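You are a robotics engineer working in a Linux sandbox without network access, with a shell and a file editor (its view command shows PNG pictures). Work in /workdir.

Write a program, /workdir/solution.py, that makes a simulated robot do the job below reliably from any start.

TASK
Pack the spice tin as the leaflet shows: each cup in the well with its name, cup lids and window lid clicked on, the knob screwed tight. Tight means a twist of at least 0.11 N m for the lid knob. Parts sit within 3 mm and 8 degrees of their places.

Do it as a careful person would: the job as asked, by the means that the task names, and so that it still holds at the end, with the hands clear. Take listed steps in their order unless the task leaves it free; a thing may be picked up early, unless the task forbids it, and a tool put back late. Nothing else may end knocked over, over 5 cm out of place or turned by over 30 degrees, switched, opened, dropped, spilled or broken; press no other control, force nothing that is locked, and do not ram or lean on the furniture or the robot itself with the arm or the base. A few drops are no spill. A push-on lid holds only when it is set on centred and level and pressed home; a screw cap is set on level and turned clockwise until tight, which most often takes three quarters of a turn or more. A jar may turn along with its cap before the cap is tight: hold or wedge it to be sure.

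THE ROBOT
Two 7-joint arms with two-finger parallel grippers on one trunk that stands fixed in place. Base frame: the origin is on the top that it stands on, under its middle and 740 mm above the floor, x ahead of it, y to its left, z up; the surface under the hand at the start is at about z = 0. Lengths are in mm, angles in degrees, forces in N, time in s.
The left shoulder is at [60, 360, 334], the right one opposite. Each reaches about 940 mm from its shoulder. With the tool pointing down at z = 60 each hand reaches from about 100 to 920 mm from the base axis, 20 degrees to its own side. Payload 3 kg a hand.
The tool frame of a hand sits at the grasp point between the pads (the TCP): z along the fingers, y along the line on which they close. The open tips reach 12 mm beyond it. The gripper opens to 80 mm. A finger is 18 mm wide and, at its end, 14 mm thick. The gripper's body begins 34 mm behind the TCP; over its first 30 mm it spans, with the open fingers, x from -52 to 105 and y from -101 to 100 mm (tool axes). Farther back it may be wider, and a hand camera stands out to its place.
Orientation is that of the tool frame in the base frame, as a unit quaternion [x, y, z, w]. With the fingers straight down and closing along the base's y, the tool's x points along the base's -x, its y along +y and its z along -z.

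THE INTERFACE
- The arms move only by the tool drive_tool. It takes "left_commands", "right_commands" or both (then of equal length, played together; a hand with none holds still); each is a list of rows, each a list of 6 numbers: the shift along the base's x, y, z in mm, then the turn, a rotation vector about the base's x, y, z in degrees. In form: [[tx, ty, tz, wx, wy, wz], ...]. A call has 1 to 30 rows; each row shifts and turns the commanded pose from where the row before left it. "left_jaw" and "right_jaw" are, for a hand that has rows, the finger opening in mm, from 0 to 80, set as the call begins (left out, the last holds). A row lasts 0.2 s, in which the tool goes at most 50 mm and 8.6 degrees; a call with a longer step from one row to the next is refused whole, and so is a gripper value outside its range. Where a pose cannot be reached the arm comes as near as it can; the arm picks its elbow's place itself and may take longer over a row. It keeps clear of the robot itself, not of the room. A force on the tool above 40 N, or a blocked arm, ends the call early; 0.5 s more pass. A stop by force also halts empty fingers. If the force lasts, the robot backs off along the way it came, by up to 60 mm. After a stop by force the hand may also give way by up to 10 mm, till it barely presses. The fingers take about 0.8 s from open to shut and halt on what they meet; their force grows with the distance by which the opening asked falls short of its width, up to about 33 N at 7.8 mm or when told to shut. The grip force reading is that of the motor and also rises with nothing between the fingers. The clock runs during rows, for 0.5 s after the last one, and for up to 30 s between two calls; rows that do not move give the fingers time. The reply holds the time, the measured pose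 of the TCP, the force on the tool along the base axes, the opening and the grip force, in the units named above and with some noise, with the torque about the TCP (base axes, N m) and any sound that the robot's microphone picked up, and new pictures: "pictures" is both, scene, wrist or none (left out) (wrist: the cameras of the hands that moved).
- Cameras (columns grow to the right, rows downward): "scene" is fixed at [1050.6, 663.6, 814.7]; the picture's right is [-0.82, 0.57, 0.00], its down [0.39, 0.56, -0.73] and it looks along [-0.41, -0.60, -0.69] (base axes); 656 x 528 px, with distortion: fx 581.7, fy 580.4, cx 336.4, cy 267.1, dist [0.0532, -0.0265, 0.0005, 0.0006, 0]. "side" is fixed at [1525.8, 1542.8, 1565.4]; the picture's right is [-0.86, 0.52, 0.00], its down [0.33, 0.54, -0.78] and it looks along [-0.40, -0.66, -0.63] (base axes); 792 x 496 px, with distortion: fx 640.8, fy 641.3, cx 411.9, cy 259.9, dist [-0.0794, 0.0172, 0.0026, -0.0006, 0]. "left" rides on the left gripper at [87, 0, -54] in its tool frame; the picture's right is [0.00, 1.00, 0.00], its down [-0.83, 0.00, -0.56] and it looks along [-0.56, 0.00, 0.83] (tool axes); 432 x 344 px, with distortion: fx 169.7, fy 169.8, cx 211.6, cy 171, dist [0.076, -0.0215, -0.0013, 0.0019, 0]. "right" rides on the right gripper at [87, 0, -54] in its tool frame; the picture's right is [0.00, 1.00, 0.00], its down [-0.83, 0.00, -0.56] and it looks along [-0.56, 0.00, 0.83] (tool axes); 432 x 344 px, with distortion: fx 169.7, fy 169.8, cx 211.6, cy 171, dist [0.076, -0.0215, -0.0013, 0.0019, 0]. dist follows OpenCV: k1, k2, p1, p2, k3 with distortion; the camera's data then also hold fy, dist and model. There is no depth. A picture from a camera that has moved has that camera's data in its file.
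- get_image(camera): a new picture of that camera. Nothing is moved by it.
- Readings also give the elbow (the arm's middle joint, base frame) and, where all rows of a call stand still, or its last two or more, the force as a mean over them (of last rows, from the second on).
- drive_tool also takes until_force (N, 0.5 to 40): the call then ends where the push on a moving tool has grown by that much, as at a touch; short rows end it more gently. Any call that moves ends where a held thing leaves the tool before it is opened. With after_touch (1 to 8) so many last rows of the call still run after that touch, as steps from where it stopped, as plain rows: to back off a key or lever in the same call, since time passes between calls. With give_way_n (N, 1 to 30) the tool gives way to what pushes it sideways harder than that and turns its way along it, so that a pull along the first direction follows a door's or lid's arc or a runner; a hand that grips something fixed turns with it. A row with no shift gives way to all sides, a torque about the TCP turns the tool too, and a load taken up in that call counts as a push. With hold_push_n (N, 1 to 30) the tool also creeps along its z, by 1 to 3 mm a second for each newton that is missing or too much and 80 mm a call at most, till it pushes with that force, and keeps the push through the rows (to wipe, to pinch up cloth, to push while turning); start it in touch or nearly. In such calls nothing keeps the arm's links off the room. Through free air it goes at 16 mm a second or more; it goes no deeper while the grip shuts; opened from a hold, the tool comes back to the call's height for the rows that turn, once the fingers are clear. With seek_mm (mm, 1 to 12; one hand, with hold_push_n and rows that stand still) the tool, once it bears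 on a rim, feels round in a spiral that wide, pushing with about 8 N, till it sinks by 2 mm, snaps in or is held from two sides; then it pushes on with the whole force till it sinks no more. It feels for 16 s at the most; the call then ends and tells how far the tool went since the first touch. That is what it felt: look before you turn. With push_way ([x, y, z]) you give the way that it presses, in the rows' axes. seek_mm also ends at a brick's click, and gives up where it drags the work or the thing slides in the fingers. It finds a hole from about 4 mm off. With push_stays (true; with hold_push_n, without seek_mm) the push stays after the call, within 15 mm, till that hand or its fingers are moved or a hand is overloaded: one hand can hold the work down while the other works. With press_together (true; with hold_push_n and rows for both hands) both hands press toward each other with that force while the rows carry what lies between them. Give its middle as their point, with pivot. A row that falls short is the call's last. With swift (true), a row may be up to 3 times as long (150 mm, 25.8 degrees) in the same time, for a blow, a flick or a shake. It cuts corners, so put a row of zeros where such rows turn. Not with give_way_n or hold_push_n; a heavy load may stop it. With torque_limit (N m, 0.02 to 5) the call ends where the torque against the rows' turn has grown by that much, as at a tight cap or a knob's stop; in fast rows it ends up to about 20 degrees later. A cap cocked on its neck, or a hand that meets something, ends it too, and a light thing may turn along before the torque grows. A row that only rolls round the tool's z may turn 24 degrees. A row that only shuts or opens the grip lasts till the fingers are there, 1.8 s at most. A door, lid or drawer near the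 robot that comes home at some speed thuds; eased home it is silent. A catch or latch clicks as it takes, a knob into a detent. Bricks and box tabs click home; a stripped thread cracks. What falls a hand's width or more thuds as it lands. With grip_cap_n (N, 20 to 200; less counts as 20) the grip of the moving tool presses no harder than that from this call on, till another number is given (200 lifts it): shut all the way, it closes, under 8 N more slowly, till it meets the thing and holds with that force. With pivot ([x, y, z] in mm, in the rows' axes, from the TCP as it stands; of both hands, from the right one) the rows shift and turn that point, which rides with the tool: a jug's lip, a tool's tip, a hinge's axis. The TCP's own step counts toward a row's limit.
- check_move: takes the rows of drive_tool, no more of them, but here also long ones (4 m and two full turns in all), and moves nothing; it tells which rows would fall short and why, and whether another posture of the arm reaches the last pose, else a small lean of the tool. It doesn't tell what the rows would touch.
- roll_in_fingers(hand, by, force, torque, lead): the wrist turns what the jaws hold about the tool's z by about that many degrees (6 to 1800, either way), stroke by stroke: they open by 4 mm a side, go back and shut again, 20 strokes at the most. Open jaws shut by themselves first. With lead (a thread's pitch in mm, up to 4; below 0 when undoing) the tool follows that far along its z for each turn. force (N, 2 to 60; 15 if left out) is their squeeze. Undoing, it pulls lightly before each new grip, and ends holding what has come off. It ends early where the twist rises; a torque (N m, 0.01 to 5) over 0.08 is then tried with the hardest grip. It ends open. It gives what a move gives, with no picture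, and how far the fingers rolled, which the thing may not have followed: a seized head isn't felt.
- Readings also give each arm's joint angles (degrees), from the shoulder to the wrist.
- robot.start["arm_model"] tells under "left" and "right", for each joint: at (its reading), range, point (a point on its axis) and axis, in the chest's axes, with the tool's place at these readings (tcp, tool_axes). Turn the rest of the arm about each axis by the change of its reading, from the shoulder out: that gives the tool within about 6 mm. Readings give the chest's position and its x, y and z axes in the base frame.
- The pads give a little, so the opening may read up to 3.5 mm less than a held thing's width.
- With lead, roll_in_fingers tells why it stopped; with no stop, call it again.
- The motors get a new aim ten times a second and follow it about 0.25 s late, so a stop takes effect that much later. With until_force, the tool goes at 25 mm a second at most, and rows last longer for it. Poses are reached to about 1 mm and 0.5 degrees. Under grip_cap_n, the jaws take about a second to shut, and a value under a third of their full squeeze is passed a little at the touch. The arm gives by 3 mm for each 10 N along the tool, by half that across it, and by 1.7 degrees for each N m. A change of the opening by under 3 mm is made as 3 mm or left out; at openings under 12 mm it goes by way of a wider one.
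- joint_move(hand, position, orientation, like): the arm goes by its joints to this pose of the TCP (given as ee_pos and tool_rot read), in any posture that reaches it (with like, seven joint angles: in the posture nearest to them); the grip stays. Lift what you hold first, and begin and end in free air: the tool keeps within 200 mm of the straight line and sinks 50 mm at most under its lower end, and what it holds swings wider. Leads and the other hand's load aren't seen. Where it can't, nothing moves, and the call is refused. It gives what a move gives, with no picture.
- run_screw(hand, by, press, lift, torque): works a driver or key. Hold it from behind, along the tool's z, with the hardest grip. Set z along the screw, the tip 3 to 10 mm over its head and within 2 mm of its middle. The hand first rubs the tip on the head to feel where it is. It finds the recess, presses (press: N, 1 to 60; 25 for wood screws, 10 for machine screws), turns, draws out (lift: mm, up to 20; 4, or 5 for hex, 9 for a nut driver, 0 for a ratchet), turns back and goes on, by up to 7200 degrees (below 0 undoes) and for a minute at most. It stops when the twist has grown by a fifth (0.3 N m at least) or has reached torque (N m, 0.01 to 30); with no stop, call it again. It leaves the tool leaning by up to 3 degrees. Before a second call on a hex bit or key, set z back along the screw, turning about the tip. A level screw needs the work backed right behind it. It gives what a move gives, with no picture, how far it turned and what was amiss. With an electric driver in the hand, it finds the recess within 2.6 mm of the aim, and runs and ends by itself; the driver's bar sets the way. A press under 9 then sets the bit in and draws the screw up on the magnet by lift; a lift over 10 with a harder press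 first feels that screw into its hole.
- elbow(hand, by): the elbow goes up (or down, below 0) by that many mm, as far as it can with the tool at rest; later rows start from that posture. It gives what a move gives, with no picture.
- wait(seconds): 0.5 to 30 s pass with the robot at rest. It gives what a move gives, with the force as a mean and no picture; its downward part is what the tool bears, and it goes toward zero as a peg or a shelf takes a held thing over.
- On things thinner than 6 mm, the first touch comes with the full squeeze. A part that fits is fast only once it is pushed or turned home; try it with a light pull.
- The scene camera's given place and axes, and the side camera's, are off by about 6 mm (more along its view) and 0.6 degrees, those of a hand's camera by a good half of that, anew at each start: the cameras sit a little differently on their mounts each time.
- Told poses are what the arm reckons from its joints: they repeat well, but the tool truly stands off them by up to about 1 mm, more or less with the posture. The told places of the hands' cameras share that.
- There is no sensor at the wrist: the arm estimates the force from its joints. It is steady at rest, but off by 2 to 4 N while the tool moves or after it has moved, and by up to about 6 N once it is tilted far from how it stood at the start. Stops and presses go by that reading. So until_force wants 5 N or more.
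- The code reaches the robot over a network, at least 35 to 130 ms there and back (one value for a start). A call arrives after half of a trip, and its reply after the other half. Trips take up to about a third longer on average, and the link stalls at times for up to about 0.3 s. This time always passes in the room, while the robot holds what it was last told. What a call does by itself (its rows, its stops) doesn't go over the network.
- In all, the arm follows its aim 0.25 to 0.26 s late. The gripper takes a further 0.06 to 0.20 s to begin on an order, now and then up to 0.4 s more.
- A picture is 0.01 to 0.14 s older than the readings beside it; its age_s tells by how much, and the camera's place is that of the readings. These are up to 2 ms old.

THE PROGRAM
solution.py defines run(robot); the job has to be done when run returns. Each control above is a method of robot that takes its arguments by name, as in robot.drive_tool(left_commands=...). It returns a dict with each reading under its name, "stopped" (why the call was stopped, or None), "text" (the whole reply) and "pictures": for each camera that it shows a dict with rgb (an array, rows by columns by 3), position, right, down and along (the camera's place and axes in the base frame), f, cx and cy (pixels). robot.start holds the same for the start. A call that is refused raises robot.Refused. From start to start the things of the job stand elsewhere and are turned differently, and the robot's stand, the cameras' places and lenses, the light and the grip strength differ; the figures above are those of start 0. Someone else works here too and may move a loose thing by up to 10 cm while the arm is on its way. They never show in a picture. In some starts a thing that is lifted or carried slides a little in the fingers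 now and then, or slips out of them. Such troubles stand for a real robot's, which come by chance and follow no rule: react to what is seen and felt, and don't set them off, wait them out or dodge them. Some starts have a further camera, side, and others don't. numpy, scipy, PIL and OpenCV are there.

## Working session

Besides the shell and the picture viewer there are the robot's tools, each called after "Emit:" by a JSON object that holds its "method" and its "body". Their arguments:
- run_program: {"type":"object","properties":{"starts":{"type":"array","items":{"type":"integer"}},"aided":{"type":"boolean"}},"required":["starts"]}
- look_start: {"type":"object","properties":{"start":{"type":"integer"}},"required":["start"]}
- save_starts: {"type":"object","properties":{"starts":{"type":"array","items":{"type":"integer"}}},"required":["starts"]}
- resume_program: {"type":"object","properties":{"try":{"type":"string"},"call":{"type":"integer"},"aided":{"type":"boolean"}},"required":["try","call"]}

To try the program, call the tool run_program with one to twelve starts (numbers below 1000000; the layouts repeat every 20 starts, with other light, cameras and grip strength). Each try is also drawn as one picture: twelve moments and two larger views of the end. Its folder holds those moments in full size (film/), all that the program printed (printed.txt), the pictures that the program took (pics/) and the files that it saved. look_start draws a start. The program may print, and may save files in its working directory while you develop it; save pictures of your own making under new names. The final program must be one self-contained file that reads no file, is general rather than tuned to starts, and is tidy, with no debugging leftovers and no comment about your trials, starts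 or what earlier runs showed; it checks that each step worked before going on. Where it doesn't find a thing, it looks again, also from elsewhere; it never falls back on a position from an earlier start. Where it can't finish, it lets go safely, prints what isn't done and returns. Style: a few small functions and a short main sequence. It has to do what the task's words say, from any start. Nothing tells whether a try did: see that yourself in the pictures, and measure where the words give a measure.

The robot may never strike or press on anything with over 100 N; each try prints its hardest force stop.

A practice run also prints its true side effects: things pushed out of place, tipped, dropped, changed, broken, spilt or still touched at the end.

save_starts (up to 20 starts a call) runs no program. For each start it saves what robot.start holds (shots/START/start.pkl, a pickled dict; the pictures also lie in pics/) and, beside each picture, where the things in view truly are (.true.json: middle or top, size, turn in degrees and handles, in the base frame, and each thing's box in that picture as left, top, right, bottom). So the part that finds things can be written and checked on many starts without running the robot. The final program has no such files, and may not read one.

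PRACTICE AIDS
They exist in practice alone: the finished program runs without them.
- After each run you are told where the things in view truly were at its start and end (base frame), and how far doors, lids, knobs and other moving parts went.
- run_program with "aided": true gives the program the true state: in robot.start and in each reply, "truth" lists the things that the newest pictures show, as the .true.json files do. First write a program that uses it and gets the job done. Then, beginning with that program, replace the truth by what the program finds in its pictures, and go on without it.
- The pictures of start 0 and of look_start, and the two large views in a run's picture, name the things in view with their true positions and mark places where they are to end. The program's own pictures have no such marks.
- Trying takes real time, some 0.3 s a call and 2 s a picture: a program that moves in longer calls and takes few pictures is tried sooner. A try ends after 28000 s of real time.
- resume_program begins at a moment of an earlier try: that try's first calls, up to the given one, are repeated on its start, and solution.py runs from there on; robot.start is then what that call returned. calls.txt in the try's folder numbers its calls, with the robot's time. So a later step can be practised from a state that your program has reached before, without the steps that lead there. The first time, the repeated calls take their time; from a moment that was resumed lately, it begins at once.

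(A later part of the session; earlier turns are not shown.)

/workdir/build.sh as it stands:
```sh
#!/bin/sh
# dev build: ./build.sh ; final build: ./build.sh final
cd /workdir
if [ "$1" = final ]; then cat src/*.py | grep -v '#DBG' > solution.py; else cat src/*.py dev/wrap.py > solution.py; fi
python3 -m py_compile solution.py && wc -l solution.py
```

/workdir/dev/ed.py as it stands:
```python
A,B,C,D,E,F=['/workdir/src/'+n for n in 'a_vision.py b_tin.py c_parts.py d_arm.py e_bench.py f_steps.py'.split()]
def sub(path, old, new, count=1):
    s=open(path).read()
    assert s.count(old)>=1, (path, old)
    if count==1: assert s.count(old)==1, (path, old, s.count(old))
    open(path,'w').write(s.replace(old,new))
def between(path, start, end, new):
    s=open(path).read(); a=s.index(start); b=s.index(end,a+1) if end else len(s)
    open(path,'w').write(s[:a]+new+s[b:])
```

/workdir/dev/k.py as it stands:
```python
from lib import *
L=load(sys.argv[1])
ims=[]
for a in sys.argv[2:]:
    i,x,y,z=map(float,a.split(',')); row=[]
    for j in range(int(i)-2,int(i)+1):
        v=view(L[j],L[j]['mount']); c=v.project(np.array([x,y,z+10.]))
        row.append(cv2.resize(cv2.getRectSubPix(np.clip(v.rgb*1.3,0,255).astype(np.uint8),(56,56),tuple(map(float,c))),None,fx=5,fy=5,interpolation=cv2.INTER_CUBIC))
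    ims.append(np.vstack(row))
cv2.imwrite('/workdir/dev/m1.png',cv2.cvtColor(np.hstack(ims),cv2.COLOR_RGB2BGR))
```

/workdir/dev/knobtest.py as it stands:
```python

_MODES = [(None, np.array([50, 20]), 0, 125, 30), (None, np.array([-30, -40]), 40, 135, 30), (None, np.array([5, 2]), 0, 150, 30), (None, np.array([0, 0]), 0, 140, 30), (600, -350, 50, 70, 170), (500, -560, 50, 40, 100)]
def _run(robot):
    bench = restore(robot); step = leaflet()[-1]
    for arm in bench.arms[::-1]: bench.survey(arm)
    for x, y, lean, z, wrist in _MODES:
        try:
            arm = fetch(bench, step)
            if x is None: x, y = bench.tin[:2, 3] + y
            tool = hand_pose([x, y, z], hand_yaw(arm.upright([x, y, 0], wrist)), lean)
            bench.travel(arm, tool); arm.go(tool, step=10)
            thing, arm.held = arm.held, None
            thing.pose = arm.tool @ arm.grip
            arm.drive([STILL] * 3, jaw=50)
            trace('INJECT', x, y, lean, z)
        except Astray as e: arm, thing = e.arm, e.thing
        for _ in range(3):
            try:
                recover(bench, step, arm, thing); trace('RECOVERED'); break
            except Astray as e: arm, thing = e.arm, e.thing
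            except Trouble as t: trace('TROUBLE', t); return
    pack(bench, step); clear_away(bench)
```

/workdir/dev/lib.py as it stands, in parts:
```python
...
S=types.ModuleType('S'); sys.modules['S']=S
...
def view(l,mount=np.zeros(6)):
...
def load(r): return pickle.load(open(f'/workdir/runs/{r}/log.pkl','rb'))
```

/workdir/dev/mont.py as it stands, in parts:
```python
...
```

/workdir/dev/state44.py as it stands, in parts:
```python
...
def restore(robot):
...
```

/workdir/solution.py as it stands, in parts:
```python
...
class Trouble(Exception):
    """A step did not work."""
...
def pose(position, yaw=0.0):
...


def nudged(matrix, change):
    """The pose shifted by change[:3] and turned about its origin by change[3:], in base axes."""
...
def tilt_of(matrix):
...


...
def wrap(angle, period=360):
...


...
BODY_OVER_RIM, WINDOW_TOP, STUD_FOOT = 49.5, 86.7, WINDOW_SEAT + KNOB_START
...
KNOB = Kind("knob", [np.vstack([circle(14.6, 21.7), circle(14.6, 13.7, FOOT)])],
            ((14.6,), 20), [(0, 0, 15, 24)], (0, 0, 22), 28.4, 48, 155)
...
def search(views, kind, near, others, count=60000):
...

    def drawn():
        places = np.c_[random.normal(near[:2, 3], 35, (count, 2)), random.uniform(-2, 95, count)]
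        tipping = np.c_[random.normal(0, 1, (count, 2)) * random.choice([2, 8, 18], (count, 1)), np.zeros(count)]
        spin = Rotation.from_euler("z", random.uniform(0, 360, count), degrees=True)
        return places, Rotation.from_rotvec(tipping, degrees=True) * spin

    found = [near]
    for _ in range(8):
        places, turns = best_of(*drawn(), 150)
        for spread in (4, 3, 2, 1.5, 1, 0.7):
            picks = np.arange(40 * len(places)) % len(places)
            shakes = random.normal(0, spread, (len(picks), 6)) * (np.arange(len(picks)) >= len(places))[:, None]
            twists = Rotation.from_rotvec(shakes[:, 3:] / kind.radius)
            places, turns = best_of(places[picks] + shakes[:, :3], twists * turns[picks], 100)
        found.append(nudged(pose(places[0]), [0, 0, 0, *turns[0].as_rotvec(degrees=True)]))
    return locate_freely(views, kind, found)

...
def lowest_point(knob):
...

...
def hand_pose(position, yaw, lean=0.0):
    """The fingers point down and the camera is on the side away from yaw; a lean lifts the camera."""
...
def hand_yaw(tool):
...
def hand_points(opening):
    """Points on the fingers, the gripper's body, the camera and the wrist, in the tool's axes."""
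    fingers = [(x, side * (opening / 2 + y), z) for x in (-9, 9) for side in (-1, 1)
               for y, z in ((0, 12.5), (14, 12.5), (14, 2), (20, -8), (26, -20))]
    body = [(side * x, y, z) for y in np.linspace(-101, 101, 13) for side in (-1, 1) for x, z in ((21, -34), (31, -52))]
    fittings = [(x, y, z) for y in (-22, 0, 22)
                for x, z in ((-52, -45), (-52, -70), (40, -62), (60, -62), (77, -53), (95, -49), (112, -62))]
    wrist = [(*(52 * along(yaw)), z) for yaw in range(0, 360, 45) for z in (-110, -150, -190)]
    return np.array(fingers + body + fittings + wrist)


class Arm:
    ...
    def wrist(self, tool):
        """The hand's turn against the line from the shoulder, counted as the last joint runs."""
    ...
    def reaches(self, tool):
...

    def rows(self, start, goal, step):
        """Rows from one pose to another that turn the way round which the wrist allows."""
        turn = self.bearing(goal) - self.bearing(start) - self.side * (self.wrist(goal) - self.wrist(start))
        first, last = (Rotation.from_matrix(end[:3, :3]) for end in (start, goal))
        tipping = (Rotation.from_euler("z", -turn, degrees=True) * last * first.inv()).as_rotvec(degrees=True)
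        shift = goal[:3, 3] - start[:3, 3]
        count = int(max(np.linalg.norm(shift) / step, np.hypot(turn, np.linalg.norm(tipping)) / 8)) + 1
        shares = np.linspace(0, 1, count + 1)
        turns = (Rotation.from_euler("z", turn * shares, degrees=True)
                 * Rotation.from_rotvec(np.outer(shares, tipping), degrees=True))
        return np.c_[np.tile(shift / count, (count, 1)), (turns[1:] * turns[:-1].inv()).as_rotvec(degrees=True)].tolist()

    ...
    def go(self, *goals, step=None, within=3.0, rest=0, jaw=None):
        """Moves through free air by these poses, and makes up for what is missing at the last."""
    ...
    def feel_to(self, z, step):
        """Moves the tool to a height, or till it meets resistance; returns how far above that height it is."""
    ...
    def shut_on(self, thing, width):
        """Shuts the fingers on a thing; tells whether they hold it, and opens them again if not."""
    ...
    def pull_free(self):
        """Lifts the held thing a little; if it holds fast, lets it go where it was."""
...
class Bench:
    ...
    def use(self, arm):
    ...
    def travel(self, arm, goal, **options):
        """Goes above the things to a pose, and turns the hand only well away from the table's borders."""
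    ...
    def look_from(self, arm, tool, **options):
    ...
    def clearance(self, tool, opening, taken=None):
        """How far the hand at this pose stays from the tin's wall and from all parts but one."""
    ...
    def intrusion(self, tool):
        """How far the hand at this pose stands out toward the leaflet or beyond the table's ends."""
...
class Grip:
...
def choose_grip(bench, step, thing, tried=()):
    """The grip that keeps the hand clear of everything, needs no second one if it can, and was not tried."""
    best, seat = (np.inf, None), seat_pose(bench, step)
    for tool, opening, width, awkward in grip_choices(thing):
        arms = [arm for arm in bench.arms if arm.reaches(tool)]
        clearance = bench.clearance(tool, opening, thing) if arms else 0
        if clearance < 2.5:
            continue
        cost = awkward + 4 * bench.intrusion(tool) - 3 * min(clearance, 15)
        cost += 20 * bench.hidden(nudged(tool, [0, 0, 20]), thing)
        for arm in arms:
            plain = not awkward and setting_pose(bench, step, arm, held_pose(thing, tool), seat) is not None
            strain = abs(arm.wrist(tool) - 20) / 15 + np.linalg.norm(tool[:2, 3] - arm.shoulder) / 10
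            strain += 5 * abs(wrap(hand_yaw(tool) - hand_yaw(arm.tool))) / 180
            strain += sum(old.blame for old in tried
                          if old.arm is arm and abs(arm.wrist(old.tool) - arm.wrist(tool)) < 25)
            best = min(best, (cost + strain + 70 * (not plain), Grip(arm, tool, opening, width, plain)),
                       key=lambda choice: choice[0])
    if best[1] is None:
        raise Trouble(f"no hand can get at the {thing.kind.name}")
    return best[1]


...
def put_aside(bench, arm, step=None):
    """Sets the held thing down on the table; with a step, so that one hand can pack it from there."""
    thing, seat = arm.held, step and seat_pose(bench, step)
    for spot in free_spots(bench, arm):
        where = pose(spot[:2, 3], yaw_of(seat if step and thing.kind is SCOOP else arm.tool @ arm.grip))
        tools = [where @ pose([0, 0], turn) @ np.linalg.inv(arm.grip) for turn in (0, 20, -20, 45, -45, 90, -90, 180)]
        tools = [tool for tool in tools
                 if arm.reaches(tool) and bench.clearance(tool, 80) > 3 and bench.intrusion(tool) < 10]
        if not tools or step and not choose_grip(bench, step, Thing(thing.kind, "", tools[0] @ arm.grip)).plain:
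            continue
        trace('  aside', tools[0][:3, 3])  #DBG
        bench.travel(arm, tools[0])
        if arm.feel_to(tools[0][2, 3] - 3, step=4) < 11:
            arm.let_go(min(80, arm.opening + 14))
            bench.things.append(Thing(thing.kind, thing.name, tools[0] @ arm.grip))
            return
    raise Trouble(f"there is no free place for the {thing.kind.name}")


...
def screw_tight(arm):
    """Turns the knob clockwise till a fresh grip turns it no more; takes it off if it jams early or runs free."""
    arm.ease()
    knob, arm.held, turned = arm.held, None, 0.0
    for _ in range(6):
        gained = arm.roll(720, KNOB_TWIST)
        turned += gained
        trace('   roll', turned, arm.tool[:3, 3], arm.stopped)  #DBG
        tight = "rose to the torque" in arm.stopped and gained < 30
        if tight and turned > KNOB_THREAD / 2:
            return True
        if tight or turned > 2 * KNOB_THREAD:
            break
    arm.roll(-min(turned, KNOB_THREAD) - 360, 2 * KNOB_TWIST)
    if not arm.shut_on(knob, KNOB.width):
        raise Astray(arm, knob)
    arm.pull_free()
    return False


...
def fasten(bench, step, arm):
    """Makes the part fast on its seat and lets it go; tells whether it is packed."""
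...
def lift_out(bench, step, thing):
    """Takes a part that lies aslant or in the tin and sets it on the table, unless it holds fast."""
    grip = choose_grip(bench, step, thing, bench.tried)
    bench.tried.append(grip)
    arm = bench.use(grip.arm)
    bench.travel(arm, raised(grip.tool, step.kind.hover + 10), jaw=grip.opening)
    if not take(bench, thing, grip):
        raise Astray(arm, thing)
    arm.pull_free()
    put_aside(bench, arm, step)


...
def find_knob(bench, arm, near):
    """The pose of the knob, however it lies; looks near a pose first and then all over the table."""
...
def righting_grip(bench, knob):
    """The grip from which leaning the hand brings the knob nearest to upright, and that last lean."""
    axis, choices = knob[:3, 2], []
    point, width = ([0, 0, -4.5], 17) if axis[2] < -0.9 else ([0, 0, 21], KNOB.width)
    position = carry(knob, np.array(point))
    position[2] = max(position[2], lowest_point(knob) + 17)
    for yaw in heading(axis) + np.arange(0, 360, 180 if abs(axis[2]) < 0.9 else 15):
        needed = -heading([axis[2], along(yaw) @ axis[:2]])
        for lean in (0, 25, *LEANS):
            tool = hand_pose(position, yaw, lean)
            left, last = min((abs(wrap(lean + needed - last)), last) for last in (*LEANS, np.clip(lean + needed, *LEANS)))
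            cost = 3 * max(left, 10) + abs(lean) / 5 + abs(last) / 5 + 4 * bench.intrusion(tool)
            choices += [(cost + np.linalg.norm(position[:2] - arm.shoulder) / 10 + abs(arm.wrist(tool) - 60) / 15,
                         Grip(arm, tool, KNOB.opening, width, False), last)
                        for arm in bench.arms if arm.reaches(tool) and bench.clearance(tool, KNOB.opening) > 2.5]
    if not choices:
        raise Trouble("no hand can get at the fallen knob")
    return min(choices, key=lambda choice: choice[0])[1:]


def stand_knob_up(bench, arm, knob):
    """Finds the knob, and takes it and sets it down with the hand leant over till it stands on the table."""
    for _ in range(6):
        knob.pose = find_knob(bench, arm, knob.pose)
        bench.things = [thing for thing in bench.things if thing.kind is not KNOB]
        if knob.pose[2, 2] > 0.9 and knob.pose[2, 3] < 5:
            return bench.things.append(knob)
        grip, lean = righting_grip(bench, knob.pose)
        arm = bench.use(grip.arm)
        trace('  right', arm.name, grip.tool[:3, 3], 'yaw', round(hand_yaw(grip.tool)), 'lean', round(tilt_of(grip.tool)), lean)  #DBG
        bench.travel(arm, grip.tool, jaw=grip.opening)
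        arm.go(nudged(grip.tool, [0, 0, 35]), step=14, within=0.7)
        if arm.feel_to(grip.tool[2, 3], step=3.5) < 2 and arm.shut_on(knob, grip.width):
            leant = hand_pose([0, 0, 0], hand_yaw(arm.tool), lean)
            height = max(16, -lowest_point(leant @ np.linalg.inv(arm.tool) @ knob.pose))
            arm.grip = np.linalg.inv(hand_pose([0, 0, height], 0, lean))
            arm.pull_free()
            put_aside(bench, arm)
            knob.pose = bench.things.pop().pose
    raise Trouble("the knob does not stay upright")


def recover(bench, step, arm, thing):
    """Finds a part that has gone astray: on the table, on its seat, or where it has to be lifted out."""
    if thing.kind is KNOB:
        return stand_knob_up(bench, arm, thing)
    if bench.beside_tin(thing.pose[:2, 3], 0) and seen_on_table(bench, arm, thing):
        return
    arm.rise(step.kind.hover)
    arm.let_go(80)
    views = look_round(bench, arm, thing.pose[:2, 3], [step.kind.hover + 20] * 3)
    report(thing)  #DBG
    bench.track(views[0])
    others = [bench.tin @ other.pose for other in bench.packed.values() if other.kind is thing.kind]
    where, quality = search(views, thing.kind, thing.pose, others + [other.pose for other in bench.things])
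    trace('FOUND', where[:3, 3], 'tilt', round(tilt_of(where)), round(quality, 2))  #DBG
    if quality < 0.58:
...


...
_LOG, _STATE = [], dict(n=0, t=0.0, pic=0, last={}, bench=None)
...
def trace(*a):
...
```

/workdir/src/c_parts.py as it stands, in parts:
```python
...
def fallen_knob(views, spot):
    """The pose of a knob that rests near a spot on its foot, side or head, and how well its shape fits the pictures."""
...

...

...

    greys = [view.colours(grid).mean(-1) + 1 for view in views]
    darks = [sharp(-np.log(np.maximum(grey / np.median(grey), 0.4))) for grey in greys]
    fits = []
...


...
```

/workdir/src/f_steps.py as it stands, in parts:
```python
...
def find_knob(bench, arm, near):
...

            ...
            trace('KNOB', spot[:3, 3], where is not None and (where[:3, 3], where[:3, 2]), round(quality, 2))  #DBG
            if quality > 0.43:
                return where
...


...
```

```bash
cd /workdir && sed -n 108,124p runs/032_start44/calls.txt; cat > dev/leantest.py <<'EOF'

def _run(robot):
    bench = restore(robot); arm = bench.use(bench.right)
    for i in range(2):
        tool = hand_pose([502.4, -313.7, 17], 30, 50)
        bench.travel(arm, tool, jaw=48); arm.go(nudged(tool, [0, 0, 35]), step=14, within=0.7)
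        for _ in range(3):
            p0 = arm.push
            arm.feel_to(17, step=3.5)
            trace('LEAN', arm.tool[:3, 3], p0, _STATE['last']['text'])
        bench.look_from(arm, hand_pose([502, -313, 150], 30, 0))
EOF
./build.sh && cat dev/state44.py dev/leantest.py >> solution.py
```

```text
108 212.3 s drive_tool
109 215.1 s drive_tool
110 215.1 s get_image
111 216.9 s drive_tool
112 219.0 s drive_tool
113 219.1 s get_image
114 219.8 s drive_tool
115 220.6 s drive_tool
116 222.3 s drive_tool
117 224.0 s drive_tool
118 225.3 s drive_tool
119 228.5 s drive_tool
120 230.0 s drive_tool
121 235.4 s drive_tool
122 235.4 s get_image
123 236.3 s drive_tool
124 240.1 s drive_tool
1588 solution.py
```

Emit:
{"method": "resume_program", "body": {"try": "025_start44", "call": 635}}

```text
start 44: the program ran to its end; ended at 1006 s after 20 calls; force stops 0; side effects: none; picture: runs/034_start44/film.png
truly, at the start (base frame, mm): spice tin middle [487.0, -84.0, 41.0], turned 88.0 degrees; turmeric cup middle [665.0, -601.0, 18.0], turned 41.0 degrees; chilli cup middle [447.0, -523.0, 18.0], turned 15.0 degrees; mint cup middle [713.0, -231.0, 18.0], turned -178.0 degrees; cumin cup middle [674.0, -343.0, 18.0], turned 14.0 degrees; salt cup middle [709.0, -88.0, 18.0], turned -138.0 degrees; mustard cup middle [675.0, -459.0, 18.0], turned -13.0 degrees; rock salt cup middle [552.0, -525.0, 18.0], turned 33.0 degrees; inner lid middle [520.0, -335.0, 10.0], turned 90.0 degrees; spice scoop middle [651.0, -222.0, 7.0], turned 94.0 degrees; spice scoop middle [649.0, 20.0, 7.0], turned 97.0 degrees; cup lid middle [728.0, 12.0, 10.0], turned 106.0 degrees; cup lid middle [589.0, 413.0, 10.0], turned -68.0 degrees; cup lid middle [683.0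, 185.0, 10.0], turned 74.0 degrees; cup lid middle [627.0, 327.0, 10.0], turned -12.0 degrees; cup lid middle [693.0, 424.0, 10.0], turned 107.0 degrees
truly, at the end (base frame, mm): spice tin middle [487.0, -81.0, 41.0], turned 88.0 degrees; turmeric cup middle [488.0, -82.0, 22.0], turned -166.0 degrees; chilli cup middle [491.0, -15.0, 22.0], turned 100.0 degrees; mint cup middle [431.0, -46.0, 22.0], turned -63.0 degrees; cumin cup middle [427.0, -112.0, 22.0], turned -162.0 degrees; salt cup middle [485.0, -148.0, 22.0], turned -92.0 degrees; mustard cup middle [544.0, -117.0, 22.0], turned -89.0 degrees; rock salt cup middle [547.0, -51.0, 22.0], turned 60.0 degrees; inner lid middle [487.0, -81.0, 68.0], turned 88.0 degrees; spice scoop middle [440.0, -77.0, 69.0], turned 87.0 degrees; spice scoop middle [535.0, -82.0, 69.0], turned 87.0 degrees; cup lid middle [547.0, -51.0, 44.0], turned -177.0 degrees; cup lid middle [431.0, -46.0, 44.0], turned 41.0 degrees; cup lid middle [488.0, -82.0, 44.0], turned 131.0 degrees; cup lid middle [485.0, -148.0, 44.0], turned -75.0 degrees; cup lid middle [427.0, -112.0, 44.0], turned -92.0 degrees
_rot: [-0.001, 1.0, 0.002, 0.0]
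left_contact_force: [0.1, 1.0, 0.0]
left_torque: [-0.05, 0.04, 0.13]
left_opening: 31.4
left_grip_force: 0.1
left_joint angles: [38.7, -29.5, -35.6, 143.0, -19.0, 63.0, 15.7]
left_elbow: [13.9, 457.9, 641.9]
right_ee_pos: [503.0, -314.8, 20.5]
right_tool_rot: [-0.234, 0.877, -0.105, -0.407]
right_contact_force: [1.3, -1.1, -0.2]
right_torque: [0.18, 0.19, -0.34]
right_opening: 47.9
right_grip_force: 0.0
right_joint angles: [-18.6, 48.8, 32.2, 106.4, -34.1, 86.5, 5.4]
right_elbow: [342.9, -409.0, 490.2]
right joints allow a turn about the tool's z of: [180.0, -230.0]
chest position: [0.1, 0.1, 334.0]
chest axes: [[1.0, 0.0, 0.0], [0.0, 1.0, 0.0], [0.0, 0.0, 1.0]]
stopped in row 10 (right hand): the force on the tool changed by as much as was asked; the commanded pose now lies on the row's line, as far along as the tool got
[16 p0 1001s] LEAN [ 503.4 -314.4   18. ] -0.2 time: 1001.0
left_ee_pos: [469.7, 359.7, 330.2]
left_tool_rot: [-0.001, 1.0, 0.002, 0.0]
left_contact_force: [0.1, 1.0, -0.3]
left_torque: [-0.05, 0.03, 0.13]
left_opening: 31.4
left_grip_force: 0.0
left_joint angles: [38.7, -29.5, -35.6, 143.0, -19.0, 63.0, 15.7]
left_elbow: [13.9, 457.9, 641.9]
right_ee_pos: [503.4, -314.4, 18.0]
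right_tool_rot: [-0.234, 0.878, -0.102, -0.406]
right_contact_force: [1.8, -1.5, 1.1]
right_torque: [0.23, 0.3, -0.32]
right_opening: 47.9
right_grip_force: 0.0
right_joint angles: [-18.5, 49.1, 32.1, 106.2, -34.0, 86.2, 5.3]
right_elbow: [344.0, -409.2, 488.1]
right joints allow a turn about the tool's z of: [180.0, -230.0]
chest position: [0.1, 0.1, 334.0]
chest axes: [[1.0, 0.0, 0.0], [0.0, 1.0, 0.0], [0.0, 0.0, 1.0]]
[17 p0 1002s] LEAN [ 503.5 -314.5   17.1] 1.1 time: 1001.8
left_ee_pos: [469.7, 359.6, 330.2]
left_tool_rot: [-0.001, 1.0, 0.002, 0.0]
left_contact_force: [0.3, 1.1, -0.2]
left_torque: [-0.06, 0.05, 0.13]
left_opening: 31.4
left_grip_force: 0.0
left_joint angles: [38.7, -29.5, -35.6, 143.0, -19.0, 63.0, 15.7]
left_elbow: [13.9, 457.9, 641.9]
right_ee_pos: [503.5, -314.5, 17.1]
right_tool_rot: [-0.235, 0.877, -0.103, -0.406]
right_contact_force: [1.3, -0.4, 1.2]
right_torque: [0.06, 0.21, -0.18]
right_opening: 47.9
right_grip_force: 0.1
right_joint angles: [-18.5, 49.3, 32.1, 106.1, -34.1, 86.2, 5.4]
right_elbow: [344.0, -408.9, 487.0]
right joints allow a turn about the tool's z of: [180.0, -230.0]
chest position: [0.1, 0.1, 334.0]
chest axes: [[1.0, 0.0, 0.0], [0.0, 1.0, 0.0], [0.0, 0.0, 1.0]]
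[20 p1 1006s] END 18
```

```bash
cd /workdir/dev && python3 - <<'EOF'
from ed import *
sub(D,'''    body = [(side * x, y, z) for y in np.linspace(-101, 101, 13) for side in (-1, 1) for x, z in ((21, -34), (31, -52))]
''','''    body = [(side * x, y, z) for y in np.linspace(-102, 102, 13) for side in (-1, 1)
            for x, z in ((21, -34), (31, -52), (31, -78), (31, -104))]
''')
sub(F,'''            cost = 3 * max(left, 10) + abs(lean) / 5 + abs(last) / 5 + 4 * bench.intrusion(tool)
            choices += [(cost + np.linalg.norm(position[:2] - arm.shoulder) / 10 + abs(arm.wrist(tool) - 60) / 15,
                         Grip(arm, tool, KNOB.opening, width, False), last)
                        for arm in bench.arms if arm.reaches(tool) and bench.clearance(tool, KNOB.opening) > 2.5]
''','''            cost = 2 * max(left, 10) + (abs(lean) + abs(last)) / 5 + 4 * bench.intrusion(tool)
            cost += 60 * sum(np.abs(old.tool - tool).max() < 5 and np.abs(old.tool - tool)[:3, :3].max() < 0.3
                             for old in bench.tried)
            choices += [(cost + arm.strain(tool), Grip(arm, tool, KNOB.opening, width, False), last)
                        for arm in bench.arms if arm.reaches(tool) and bench.clearance(tool, KNOB.opening) > 8]
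''')
sub(F,'''            strain = abs(arm.wrist(tool) - 20) / 15 + np.linalg.norm(tool[:2, 3] - arm.shoulder) / 10
            strain += 5 * abs(wrap(hand_yaw(tool) - hand_yaw(arm.tool))) / 180
            strain += sum(old.blame for old in tried
                          if old.arm is arm and abs(arm.wrist(old.tool) - arm.wrist(tool)) < 25)
            best = min(best, (cost + strain + 70 * (not plain), Grip(arm, tool, opening, width, plain)),
                       key=lambda choice: choice[0])
''','''            blame = sum(old.blame for old in tried if old.arm is arm and abs(arm.wrist(old.tool) - arm.wrist(tool)) < 25)
            best = min(best, (cost + arm.strain(tool) + blame + 70 * (not plain), Grip(arm, tool, opening, width, plain)),
                       key=lambda choice: choice[0])
''')
sub(D,'''    def rows(self''','''    def strain(self, tool):
        """A cost that grows with the reach, the wrist's turn, and the turn from where the hand is."""
        return (np.linalg.norm(tool[:2, 3] - self.shoulder) / 10 + abs(self.wrist(tool) - 20) / 15
                + abs(wrap(hand_yaw(tool) - hand_yaw(self.tool))) / 36)

    def rows(self''')
sub(F,'''        arm = bench.use(grip.arm)
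        trace('  right\'''','''        bench.tried.append(grip)
        arm = bench.use(grip.arm)
        trace('  right\'''')
sub(F,'''    for _ in range(6):
        knob.pose = find_knob''','''    for _ in range(8):
        knob.pose = find_knob''')
sub(F,"bench.clearance(tool, 80) > 3 and","bench.clearance(tool, 80) > 8 and")
EOF
cd /workdir && sed -i 's/(None, np.array(\[50, 20\]), 0, 125, 30), //' dev/knobtest.py && ./build.sh && cat dev/state44.py dev/knobtest.py >> solution.py
```

```text
1593 solution.py
```

Emit:
{"method": "resume_program", "body": {"try": "025_start44", "call": 635}}

```text
start 44: the program ran to its end; ended at 1161 s after 116 calls; force stops 0; side effects: none; picture: runs/035_start44/film.png
truly, at the start (base frame, mm): spice tin middle [487.0, -84.0, 41.0], turned 88.0 degrees; turmeric cup middle [665.0, -601.0, 18.0], turned 41.0 degrees; chilli cup middle [447.0, -523.0, 18.0], turned 15.0 degrees; mint cup middle [713.0, -231.0, 18.0], turned -178.0 degrees; cumin cup middle [674.0, -343.0, 18.0], turned 14.0 degrees; salt cup middle [709.0, -88.0, 18.0], turned -138.0 degrees; mustard cup middle [675.0, -459.0, 18.0], turned -13.0 degrees; rock salt cup middle [552.0, -525.0, 18.0], turned 33.0 degrees; inner lid middle [520.0, -335.0, 10.0], turned 90.0 degrees; spice scoop middle [651.0, -222.0, 7.0], turned 94.0 degrees; spice scoop middle [649.0, 20.0, 7.0], turned 97.0 degrees; cup lid middle [728.0, 12.0, 10.0], turned 106.0 degrees; cup lid middle [589.0, 413.0, 10.0], turned -68.0 degrees; cup lid middle [683.0, 185.0, 10.0], turned 74.0 degrees; cup lid middle [627.0, 327.0, 10.0], turned -12.0 degrees; cup lid middle [693.0, 424.0, 10.0], turned 107.0 degrees
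truly, at the end (base frame, mm): spice tin middle [488.0, -85.0, 41.0], turned 88.0 degrees; turmeric cup middle [490.0, -85.0, 22.0], turned -166.0 degrees; chilli cup middle [492.0, -18.0, 22.0], turned 100.0 degrees; mint cup middle [432.0, -49.0, 22.0], turned -63.0 degrees; cumin cup middle [429.0, -115.0, 22.0], turned -162.0 degrees; salt cup middle [487.0, -151.0, 22.0], turned -92.0 degrees; mustard cup middle [545.0, -120.0, 22.0], turned -89.0 degrees; rock salt cup middle [548.0, -54.0, 22.0], turned 60.0 degrees; inner lid middle [489.0, -84.0, 68.0], turned 88.0 degrees; spice scoop middle [441.0, -81.0, 69.0], turned 87.0 degrees; spice scoop middle [536.0, -85.0, 69.0], turned 88.0 degrees; cup lid middle [548.0, -54.0, 44.0], turned -177.0 degrees; cup lid middle [432.0, -49.0, 44.0], turned 41.0 degrees; cup lid middle [490.0, -85.0, 44.0], turned 131.0 degrees; cup lid middle [487.0, -151.0, 44.0], turned -75.0 degrees; cup lid middle [429.0, -115.0, 44.0], turned -92.0 degrees
[34 p11 1032s] INJECT 458.24956922253483 -123.50171968645427 40 135
[43 p15 1044s] KNOB [ 475.2 -114.8   86.7] (array([ 482.2, -108.3,  108.4]), array([ 0.,  0., -1.])) 0.36
[51 p19 1055s] KNOB [ 480.8 -113.1   86.7] (array([ 482.8, -108.6,  108.4]), array([ 0.,  0., -1.])) 0.36
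[60 p23 1071s] KNOB [ 482.6 -110.1   86.7] (array([ 482.1, -108.1,  108.4]), array([ 0.,  0., -1.])) 0.4
[68 p27 1084s] KNOB [ 473.9 -108.3   86.7] (array([ 482.4, -108.8,  108.4]), array([ 0.,  0., -1.])) 0.39
[76 p31 1096s] KNOB [627.9 -69.2   0. ] (array([634.2, -80.2,   7.8]), array([0.2, 0.9, 0.4])) 0.14
[86 p36 1110s] KNOB [ 484.2 -108.6   86.7] (array([ 482.2, -108.1,  108.4]), array([ 0.,  0., -1.])) 0.4
[94 p40 1123s] KNOB [ 479.1 -108.2   86.7] (array([ 482.6, -109.2,  108.4]), array([ 0.,  0., -1.])) 0.37
[116 p50 1161s] TROUBLE the knob that went astray is not to be found
[116 p50 1161s] END 18
```

```bash
cd /workdir && python3 dev/k.py 035_start44 15,482,-108,87 19,482,-108,87 23,482,-108,87 27,482,-108,87 31,630,-75,0
```

```text
(no output)
```

View /workdir/dev/m1.png

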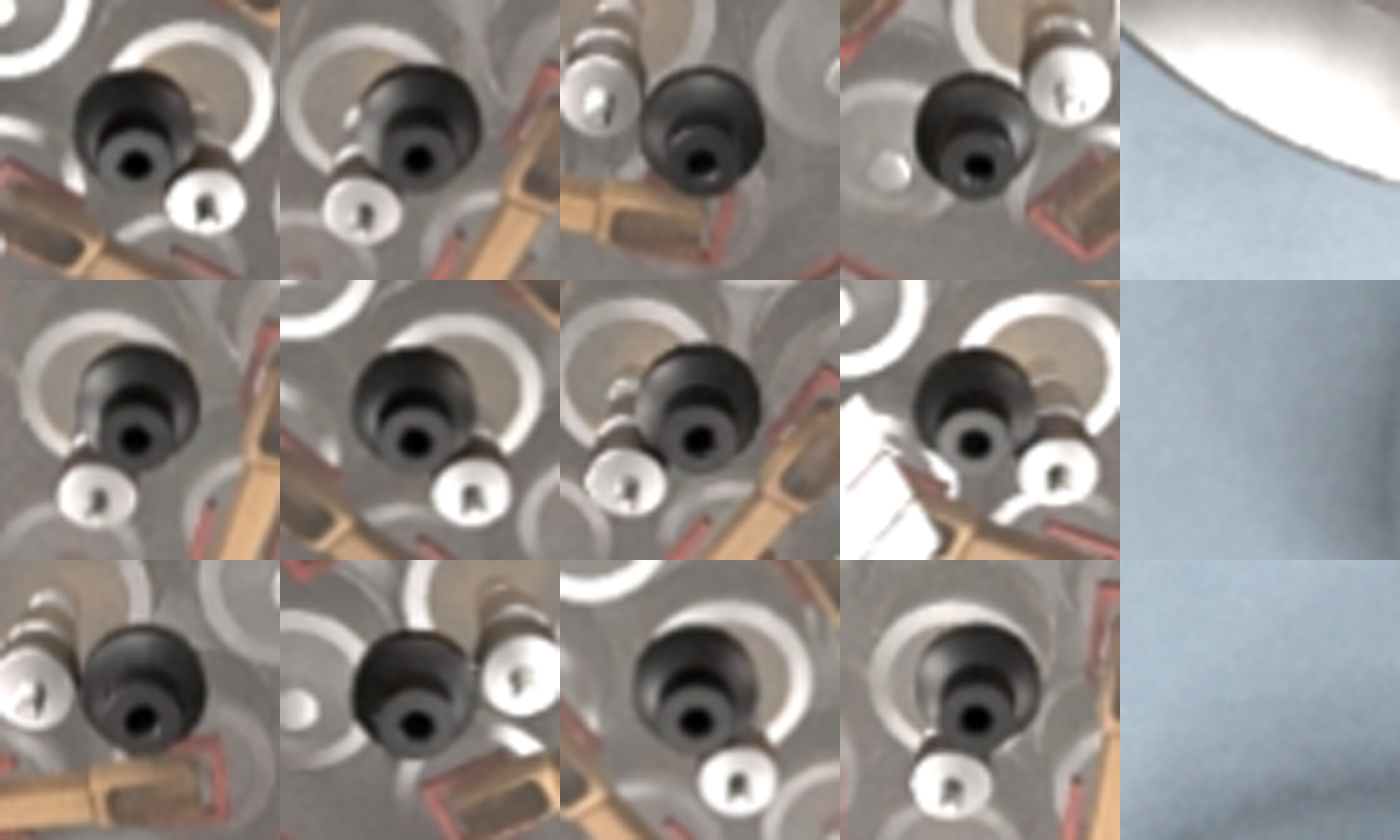

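```bash
cd /workdir/dev && python3 - <<'EOF'
from ed import *
sub(C,"np.maximum(grey / np.median(grey), 0.4)","np.clip(grey / np.median(grey), 0.4, 1)")
EOF
cd /workdir && cat > dev/t.py <<'EOF'
from lib import *
for run,sets in (('035_start44',[(15,475,-115,86.7),(19,482,-108,86.7),(23,482,-108,86.7),(31,628,-69,0),(15,488,-85,102.7),(15,500,-140,86.7),(15,440,-80,86.7)]),('032_start44',[(16,538,-64,86.7),(26,465,-155,86.7),(30,495,-318,0),(16,488,-85,102.7)]),('030_start44',[(15,633,-301,0),(19,610,-300,0),(27,580,-310,0),(31,578,-308,0)])):
    L=load(run)
    for i,*sp in sets:
        V=[view(L[j],L[j]['mount']) for j in range(i-2,i+1)]
        W,q=S.fallen_knob(V,np.array(sp,float)); print(run,i,sp,W[:3,3],W[:3,2],round(q,2))
EOF
python3 dev/t.py
```

```text
035_start44 15 [475, -115, 86.7] [ 482.5 -108.5  108.4] [ 0.  0. -1.] 0.43
035_start44 19 [482, -108, 86.7] [ 483.  -108.5  108.4] [ 0.  0. -1.] 0.42
035_start44 23 [482, -108, 86.7] [ 482.5 -108.   108.4] [ 0.  0. -1.] 0.47
035_start44 31 [628, -69, 0] [606.28 -76.66   7.77] [ 0.91 -0.1   0.41] 0.12
035_start44 15 [488, -85, 102.7] [ 504.66 -117.51  110.47] [-0.19  0.89  0.41] 0.13
035_start44 15 [500, -140, 86.7] [ 531.66 -116.05   94.47] [-0.87 -0.28  0.41] 0.16
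035_start44 15 [440, -80, 86.7] [462.72 -77.34  94.47] [-0.91  0.1   0.41] 0.14
032_start44 16 [538, -64, 86.7] [538.  -64.5  86.7] [0. 0. 1.] 0.66
032_start44 26 [465, -155, 86.7] [ 465.  -155.   108.4] [ 0.  0. -1.] 0.57
032_start44 30 [495, -318, 0] [ 483.88 -324.5    14.6 ] [0.87 0.5  0.  ] 0.57
032_start44 16 [488, -85, 102.7] [489.5 -83.5 124.4] [ 0.  0. -1.] 0.18
030_start44 15 [633, -301, 0] [ 636.  -299.5   21.7] [ 0.  0. -1.] 0.62
030_start44 19 [610, -300, 0] [ 617.   -289.38   14.6 ] [-0.5  -0.87  0.  ] 0.64
030_start44 27 [580, -310, 0] [ 585.39 -299.42    7.77] [-0.46 -0.79  0.41] 0.74
030_start44 31 [578, -308, 0] [ 580.5 -306.     0. ] [0. 0. 1.] 0.78
```

```bash
cd /workdir && sed -i 's/if quality > 0.43:/if quality > 0.3:/' src/f_steps.py && ./build.sh && cat dev/state44.py dev/knobtest.py >> solution.py
```

```text
1593 solution.py
```

Emit:
{"method": "resume_program", "body": {"try": "025_start44", "call": 635}}

```text
start 44: the program ran to its end; ended at 1047 s after 43 calls; force stops 0; side effects: none; picture: runs/036_start44/film.png
truly, at the start (base frame, mm): spice tin middle [487.0, -84.0, 41.0], turned 88.0 degrees; turmeric cup middle [665.0, -601.0, 18.0], turned 41.0 degrees; chilli cup middle [447.0, -523.0, 18.0], turned 15.0 degrees; mint cup middle [713.0, -231.0, 18.0], turned -178.0 degrees; cumin cup middle [674.0, -343.0, 18.0], turned 14.0 degrees; salt cup middle [709.0, -88.0, 18.0], turned -138.0 degrees; mustard cup middle [675.0, -459.0, 18.0], turned -13.0 degrees; rock salt cup middle [552.0, -525.0, 18.0], turned 33.0 degrees; inner lid middle [520.0, -335.0, 10.0], turned 90.0 degrees; spice scoop middle [651.0, -222.0, 7.0], turned 94.0 degrees; spice scoop middle [649.0, 20.0, 7.0], turned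 97.0 degrees; cup lid middle [728.0, 12.0, 10.0], turned 106.0 degrees; cup lid middle [589.0, 413.0, 10.0], turned -68.0 degrees; cup lid middle [683.0, 185.0, 10.0], turned 74.0 degrees; cup lid middle [627.0, 327.0, 10.0], turned -12.0 degrees; cup lid middle [693.0, 424.0, 10.0], turned 107.0 degrees
truly, at the end (base frame, mm): spice tin middle [488.0, -85.0, 41.0], turned 88.0 degrees; turmeric cup middle [490.0, -85.0, 22.0], turned -166.0 degrees; chilli cup middle [492.0, -18.0, 22.0], turned 100.0 degrees; mint cup middle [432.0, -49.0, 22.0], turned -63.0 degrees; cumin cup middle [429.0, -115.0, 22.0], turned -162.0 degrees; salt cup middle [487.0, -151.0, 22.0], turned -92.0 degrees; mustard cup middle [545.0, -120.0, 22.0], turned -89.0 degrees; rock salt cup middle [548.0, -54.0, 22.0], turned 60.0 degrees; inner lid middle [489.0, -84.0, 68.0], turned 88.0 degrees; spice scoop middle [441.0, -81.0, 69.0], turned 87.0 degrees; spice scoop middle [536.0, -85.0, 69.0], turned 88.0 degrees; cup lid middle [548.0, -54.0, 44.0], turned -177.0 degrees; cup lid middle [432.0, -49.0, 44.0], turned 41.0 degrees; cup lid middle [490.0, -85.0, 44.0], turned 131.0 degrees; cup lid middle [487.0, -151.0, 44.0], turned -75.0 degrees; cup lid middle [429.0, -115.0, 44.0], turned -92.0 degrees
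[34 p11 1036s] INJECT 458.24956922253483 -123.50171968645427 40 135
[43 p15 1047s] KNOB [ 480.1 -135.6   86.7] (array([ 473.2, -144.7,   94.5]), array([0.5, 0.8, 0.4])) 0.74
[43 p15 1047s] TROUBLE no hand can get at the fallen knob
[43 p15 1047s] END 18
```

```bash
cd /workdir/dev && python3 - <<'EOF'
from ed import *
sub(F,'''            cost = 2 * max(left, 10) + (abs(lean) + abs(last)) / 5 + 4 * bench.intrusion(tool)
''','''            clearance = bench.clearance(tool, KNOB.opening)
            cost = 2 * max(left, 10) + (abs(lean) + abs(last)) / 5 + 4 * bench.intrusion(tool) - 8 * min(clearance, 12)
''')
sub(F,"arm.reaches(tool) and bench.clearance(tool, KNOB.opening) > 8]","arm.reaches(tool) and clearance > 1]")
EOF
cd /workdir && ./build.sh && cat dev/state44.py dev/knobtest.py >> solution.py
```

```text
1594 solution.py
```

Emit:
{"method": "resume_program", "body": {"try": "025_start44", "call": 635}}

```text
start 44: the program ran to its end; ended at 1313 s after 194 calls; force stops 0; side effects: none; picture: runs/037_start44/film.png
truly, at the start (base frame, mm): spice tin middle [487.0, -84.0, 41.0], turned 88.0 degrees; turmeric cup middle [665.0, -601.0, 18.0], turned 41.0 degrees; chilli cup middle [447.0, -523.0, 18.0], turned 15.0 degrees; mint cup middle [713.0, -231.0, 18.0], turned -178.0 degrees; cumin cup middle [674.0, -343.0, 18.0], turned 14.0 degrees; salt cup middle [709.0, -88.0, 18.0], turned -138.0 degrees; mustard cup middle [675.0, -459.0, 18.0], turned -13.0 degrees; rock salt cup middle [552.0, -525.0, 18.0], turned 33.0 degrees; inner lid middle [520.0, -335.0, 10.0], turned 90.0 degrees; spice scoop middle [651.0, -222.0, 7.0], turned 94.0 degrees; spice scoop middle [649.0, 20.0, 7.0], turned 97.0 degrees; cup lid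 middle [728.0, 12.0, 10.0], turned 106.0 degrees; cup lid middle [589.0, 413.0, 10.0], turned -68.0 degrees; cup lid middle [683.0, 185.0, 10.0], turned 74.0 degrees; cup lid middle [627.0, 327.0, 10.0], turned -12.0 degrees; cup lid middle [693.0, 424.0, 10.0], turned 107.0 degrees
truly, at the end (base frame, mm): spice tin middle [488.0, -85.0, 41.0], turned 88.0 degrees; turmeric cup middle [489.0, -85.0, 22.0], turned -166.0 degrees; chilli cup middle [491.0, -18.0, 22.0], turned 100.0 degrees; mint cup middle [431.0, -49.0, 22.0], turned -63.0 degrees; cumin cup middle [428.0, -115.0, 22.0], turned -162.0 degrees; salt cup middle [486.0, -151.0, 22.0], turned -92.0 degrees; mustard cup middle [545.0, -120.0, 22.0], turned -89.0 degrees; rock salt cup middle [547.0, -54.0, 22.0], turned 60.0 degrees; inner lid middle [488.0, -84.0, 68.0], turned 88.0 degrees; spice scoop middle [441.0, -81.0, 69.0], turned 87.0 degrees; spice scoop middle [536.0, -85.0, 69.0], turned 88.0 degrees; cup lid middle [547.0, -54.0, 44.0], turned -177.0 degrees; cup lid middle [431.0, -49.0, 44.0], turned 41.0 degrees; cup lid middle [489.0, -85.0, 44.0], turned 131.0 degrees; cup lid middle [486.0, -151.0, 44.0], turned -75.0 degrees; cup lid middle [428.0, -115.0, 44.0], turned -92.0 degrees
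[37 p11 1038s] INJECT 458.24956922253483 -123.50171968645427 40 135
[46 p15 1049s] KNOB [ 480.6 -115.6   86.7] (array([ 488.1, -109.1,  108.4]), array([ 0.,  0., -1.])) 0.45
[66 p19 1088s] KNOB [ 648.7 -253.9    0. ] (array([ 640.8, -261.8,   14.6]), array([0.7, 0.7, 0. ])) 0.6
[87 p23 1124s] KNOB [ 653.1 -253.8    0. ] (array([ 658.1, -250.3,    0. ]), array([0., 0., 1.])) 0.76
[87 p23 1124s] RECOVERED
[102 p25 1147s] INJECT 493.24956922253483 -81.50171968645427 0 150
[110 p29 1158s] KNOB [626.6 -67.2   0. ] (array([603.7, -38.1,  14.6]), array([ 0.2, -1. ,  0. ])) 0.12
[116 p32 1167s] KNOB [541.9 -76.3  86.7] (array([541.4, -66.3, 108.4]), array([ 0.,  0., -1.])) 0.55
[136 p36 1204s] KNOB [683.7  70.3   0. ] (array([678.7,  59.2,  14.6]), array([0.5, 0.9, 0. ])) 0.62
[157 p40 1252s] KNOB [670.9  74.5   0. ] (array([675.4,  77.5,   0. ]), array([0., 0., 1.])) 0.82
[157 p40 1252s] RECOVERED
[170 p42 1274s] INJECT 488.24956922253483 -83.50171968645427 0 140
[180 p46 1291s] KNOB [494.8 -97.5  86.7] (array([485.1, -72.7, 101.3]), array([ 0.4, -0.9,  0. ])) 0.2
[186 p49 1299s] KNOB [488.2 -89.8 102.7] (array([488.7, -84.3, 102.7]), array([0., 0., 1.])) 0.61
[194 p49 1313s] TROUBLE the knob is stuck where it does not belong
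[194 p49 1313s] END 18
```

```bash
cd /workdir && tail -7 runs/037_start44/trace.txt | cut -c1-170; tail -12 runs/025_start44/trace.txt | cut -c1-200
```

```text
[170 p42 1274s] INJECT 488.24956922253483 -83.50171968645427 0 140
[180 p46 1291s] KNOB [494.8 -97.5  86.7] (array([485.1, -72.7, 101.3]), array([ 0.4, -0.9,  0. ])) 0.2
[186 p49 1299s] KNOB [488.2 -89.8 102.7] (array([488.7, -84.3, 102.7]), array([0., 0., 1.])) 0.61
[186 p49 1299s]   right right [488.7 -84.3 123.7] yaw -195 lean 0 0.0
[191 p49 1310s]   width 28.1
[194 p49 1313s] TROUBLE the knob is stuck where it does not belong
[194 p49 1313s] END 18 
[639 p110 980s]   second [ 0.  -0.1] 0.0 0.96
[644 p110 986s]   take knob [ 369.8 -401.3   22. ] short -0.3 [ 370.2 -400.8   21.7]
[645 p110 987s]   width 28.1
[650 p111 996s]   hold [ 0.3 -0.   0.4] tilt 0.7 1.0
[650 p111 996s]   track [488.3 -80.3] 87.8 0.9 first 0.9 0.0
[650 p111 996s]   base [0. 0.] 0.9
[656 p111 1001s]   entry [-0.4  0.1 13.4]
[657 p111 1004s]   set [488.5 -80.2 124. ] gap -0.3 [488.3 -80.4 123.7] 1.3 
[658 p111 1055s]    roll 720.0 [487.5 -80.6 121.8] 
[659 p111 1116s]    roll 1398.0 [487.7 -80.5 120.2] the twist at the wrist rose to the torque asked for
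[660 p111 1128s]    roll 1400.0 [487.9 -80.2 120.1] the twist at the wrist rose to the torque asked for
[663 p111 1134s] END 19 
```

```bash
cd /workdir/dev && python3 - <<'EOF'
from ed import *
between(F,'def stand_knob_up','def recover','''def stand_knob_up(bench, step, arm, knob):
    """Takes the knob and sets it down with the hand leant over till it stands; on its stud, screws it on."""
    for _ in range(8):
        knob.pose = find_knob(bench, arm, knob.pose)
        bench.things = [thing for thing in bench.things if thing.kind is not KNOB]
        upright = knob.pose[2, 2] > 0.9
        if upright and knob.pose[2, 3] < 5:
            bench.things.append(knob)
            return
        grip, lean = righting_grip(bench, knob.pose)
        bench.tried.append(grip)
        arm = bench.use(grip.arm)
        trace('  right', arm.name, grip.tool[:3, 3], 'yaw', round(hand_yaw(grip.tool)), 'lean', round(tilt_of(grip.tool)), lean)  #DBG
        bench.travel(arm, grip.tool, jaw=grip.opening)
        arm.go(nudged(grip.tool, [0, 0, 35]), step=14, within=0.7)
        if arm.feel_to(grip.tool[2, 3], step=3.5) < 2 and arm.shut_on(knob, grip.width):
            height = -lowest_point(hand_pose([0, 0, 0], 0, lean) @ np.linalg.inv(arm.tool) @ knob.pose)
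            arm.grip = np.linalg.inv(hand_pose([0, 0, max(height, 16)], 0, lean))
            if upright and knob.pose[2, 3] > WINDOW_TOP + 5 and fasten(bench, step, arm):
                return
            arm.pull_free()
            put_aside(bench, arm)
            knob.pose = bench.things.pop().pose
    raise Trouble("the knob does not stay upright")


''')
sub(F,"stand_knob_up(bench, arm, thing)","stand_knob_up(bench, step, arm, thing)")
EOF
cd /workdir && sed -i 's/^_MODES = .*/_MODES = [(600, -350, 50, 70, 170), (500, -560, 50, 40, 100), (740, -100, -30, 30, 0), (380, -300, 50, 40, 0), (None, np.array([0, 0]), 0, 140, 30)]/; s/    pack(bench, step); clear_away/    trace("KNOBSTATE", "knob" in bench.packed); pack(bench, step); clear_away/' dev/knobtest.py && ./build.sh && cat dev/state44.py dev/knobtest.py >> solution.py
```

```text
1597 solution.py
```

Emit:
{"method": "resume_program", "body": {"try": "025_start44", "call": 635}}

```text
start 44: the program ran to its end; ended at 1224 s after 139 calls; force stops 0; side effects: none; picture: runs/038_start44/film.png
truly, at the start (base frame, mm): spice tin middle [487.0, -84.0, 41.0], turned 88.0 degrees; turmeric cup middle [665.0, -601.0, 18.0], turned 41.0 degrees; chilli cup middle [447.0, -523.0, 18.0], turned 15.0 degrees; mint cup middle [713.0, -231.0, 18.0], turned -178.0 degrees; cumin cup middle [674.0, -343.0, 18.0], turned 14.0 degrees; salt cup middle [709.0, -88.0, 18.0], turned -138.0 degrees; mustard cup middle [675.0, -459.0, 18.0], turned -13.0 degrees; rock salt cup middle [552.0, -525.0, 18.0], turned 33.0 degrees; inner lid middle [520.0, -335.0, 10.0], turned 90.0 degrees; spice scoop middle [651.0, -222.0, 7.0], turned 94.0 degrees; spice scoop middle [649.0, 20.0, 7.0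], turned 97.0 degrees; cup lid middle [728.0, 12.0, 10.0], turned 106.0 degrees; cup lid middle [589.0, 413.0, 10.0], turned -68.0 degrees; cup lid middle [683.0, 185.0, 10.0], turned 74.0 degrees; cup lid middle [627.0, 327.0, 10.0], turned -12.0 degrees; cup lid middle [693.0, 424.0, 10.0], turned 107.0 degrees
truly, at the end (base frame, mm): spice tin middle [488.0, -85.0, 41.0], turned 88.0 degrees; turmeric cup middle [490.0, -85.0, 22.0], turned -166.0 degrees; chilli cup middle [492.0, -18.0, 22.0], turned 100.0 degrees; mint cup middle [432.0, -49.0, 22.0], turned -63.0 degrees; cumin cup middle [429.0, -115.0, 22.0], turned -162.0 degrees; salt cup middle [487.0, -151.0, 22.0], turned -92.0 degrees; mustard cup middle [545.0, -120.0, 22.0], turned -89.0 degrees; rock salt cup middle [548.0, -54.0, 22.0], turned 60.0 degrees; inner lid middle [489.0, -84.0, 68.0], turned 88.0 degrees; spice scoop middle [441.0, -81.0, 69.0], turned 87.0 degrees; spice scoop middle [536.0, -85.0, 69.0], turned 88.0 degrees; cup lid middle [548.0, -54.0, 44.0], turned -177.0 degrees; cup lid middle [432.0, -49.0, 44.0], turned 41.0 degrees; cup lid middle [490.0, -85.0, 44.0], turned 131.0 degrees; cup lid middle [487.0, -151.0, 44.0], turned -75.0 degrees; cup lid middle [429.0, -115.0, 44.0], turned -92.0 degrees
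[35 p11 1034s] INJECT 600 -350 50 70
[44 p15 1050s] KNOB [ 542.2 -316.8    0. ] (array([ 543.7, -314.8,   21.7]), array([ 0.,  0., -1.])) 0.6
[61 p19 1083s] KNOB [ 524.  -337.7    0. ] (array([ 538.1, -329.7,   14.6]), array([-0.9, -0.5,  0. ])) 0.69
[79 p23 1117s] KNOB [ 521.7 -326.4    0. ] (array([ 526.2, -323.4,    0. ]), array([0., 0., 1.])) 0.79
[79 p23 1117s] RECOVERED
[92 p25 1137s] INJECT 500 -560 50 40
[101 p29 1151s] KNOB [ 513.9 -516.8    0. ] (array([ 517.4, -514.8,   21.7]), array([ 0.,  0., -1.])) 0.63
[119 p33 1184s] KNOB [ 482.1 -326.4    0. ] (array([ 496.6, -325.4,   14.6]), array([-1.,  0.,  0.])) 0.72
[137 p37 1218s] KNOB [ 478.8 -327.3    0. ] (array([ 493.5, -325. ,    7.8]), array([-0.9, -0.1,  0.4])) 0.74
[139 p37 1224s] STOP stopped in row 8 (right hand): the arm was blocked; the commanded pose is now the measured one 1
[139 p37 1224s] TROUBLE the right arm was stopped: stopped in row 8 (right hand): the arm was blocked; the commanded pose is now the measured one
[139 p37 1224s] END 18 1
```

```bash
cd /workdir && tail -12 runs/038_start44/trace.txt | cut -c1-170; ls runs/038_start44/film
```

```text
[101 p29 1151s]   right right [ 517.4 -514.8   26.2] yaw 0 lean 30 50.0
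[106 p29 1162s]   width 15.8
[107 p29 1164s]   aside [ 500.  -326.4   19.4]
[119 p33 1184s] KNOB [ 482.1 -326.4    0. ] (array([ 496.6, -325.4,   14.6]), array([-1.,  0.,  0.])) 0.72
[119 p33 1184s]   right right [ 475.6 -325.4   17. ] yaw 0 lean 0 50.0
[123 p33 1196s]   width 28.1
[124 p33 1198s]   aside [ 480.  -326.4   23.2]
[137 p37 1218s] KNOB [ 478.8 -327.3    0. ] (array([ 493.5, -325. ,    7.8]), array([-0.9, -0.1,  0.4])) 0.74
[137 p37 1218s]   right right [ 474.4 -327.    17. ] yaw -174 lean 25 -30.0
[139 p37 1224s] STOP stopped in row 8 (right hand): the arm was blocked; the commanded pose is now the measured one 1
[139 p37 1224s] TROUBLE the right arm was stopped: stopped in row 8 (right hand): the arm was blocked; the commanded pose is now the measured one
[139 p37 1224s] END 18 1
00_973s.png
01_973s.png
02_1025s.png
03_1025s.png
04_1080s.png
05_1080s.png
06_1137s.png
07_1137s.png
08_1198s.png
09_1198s.png
10_1224s.png
11_1224s.png
```

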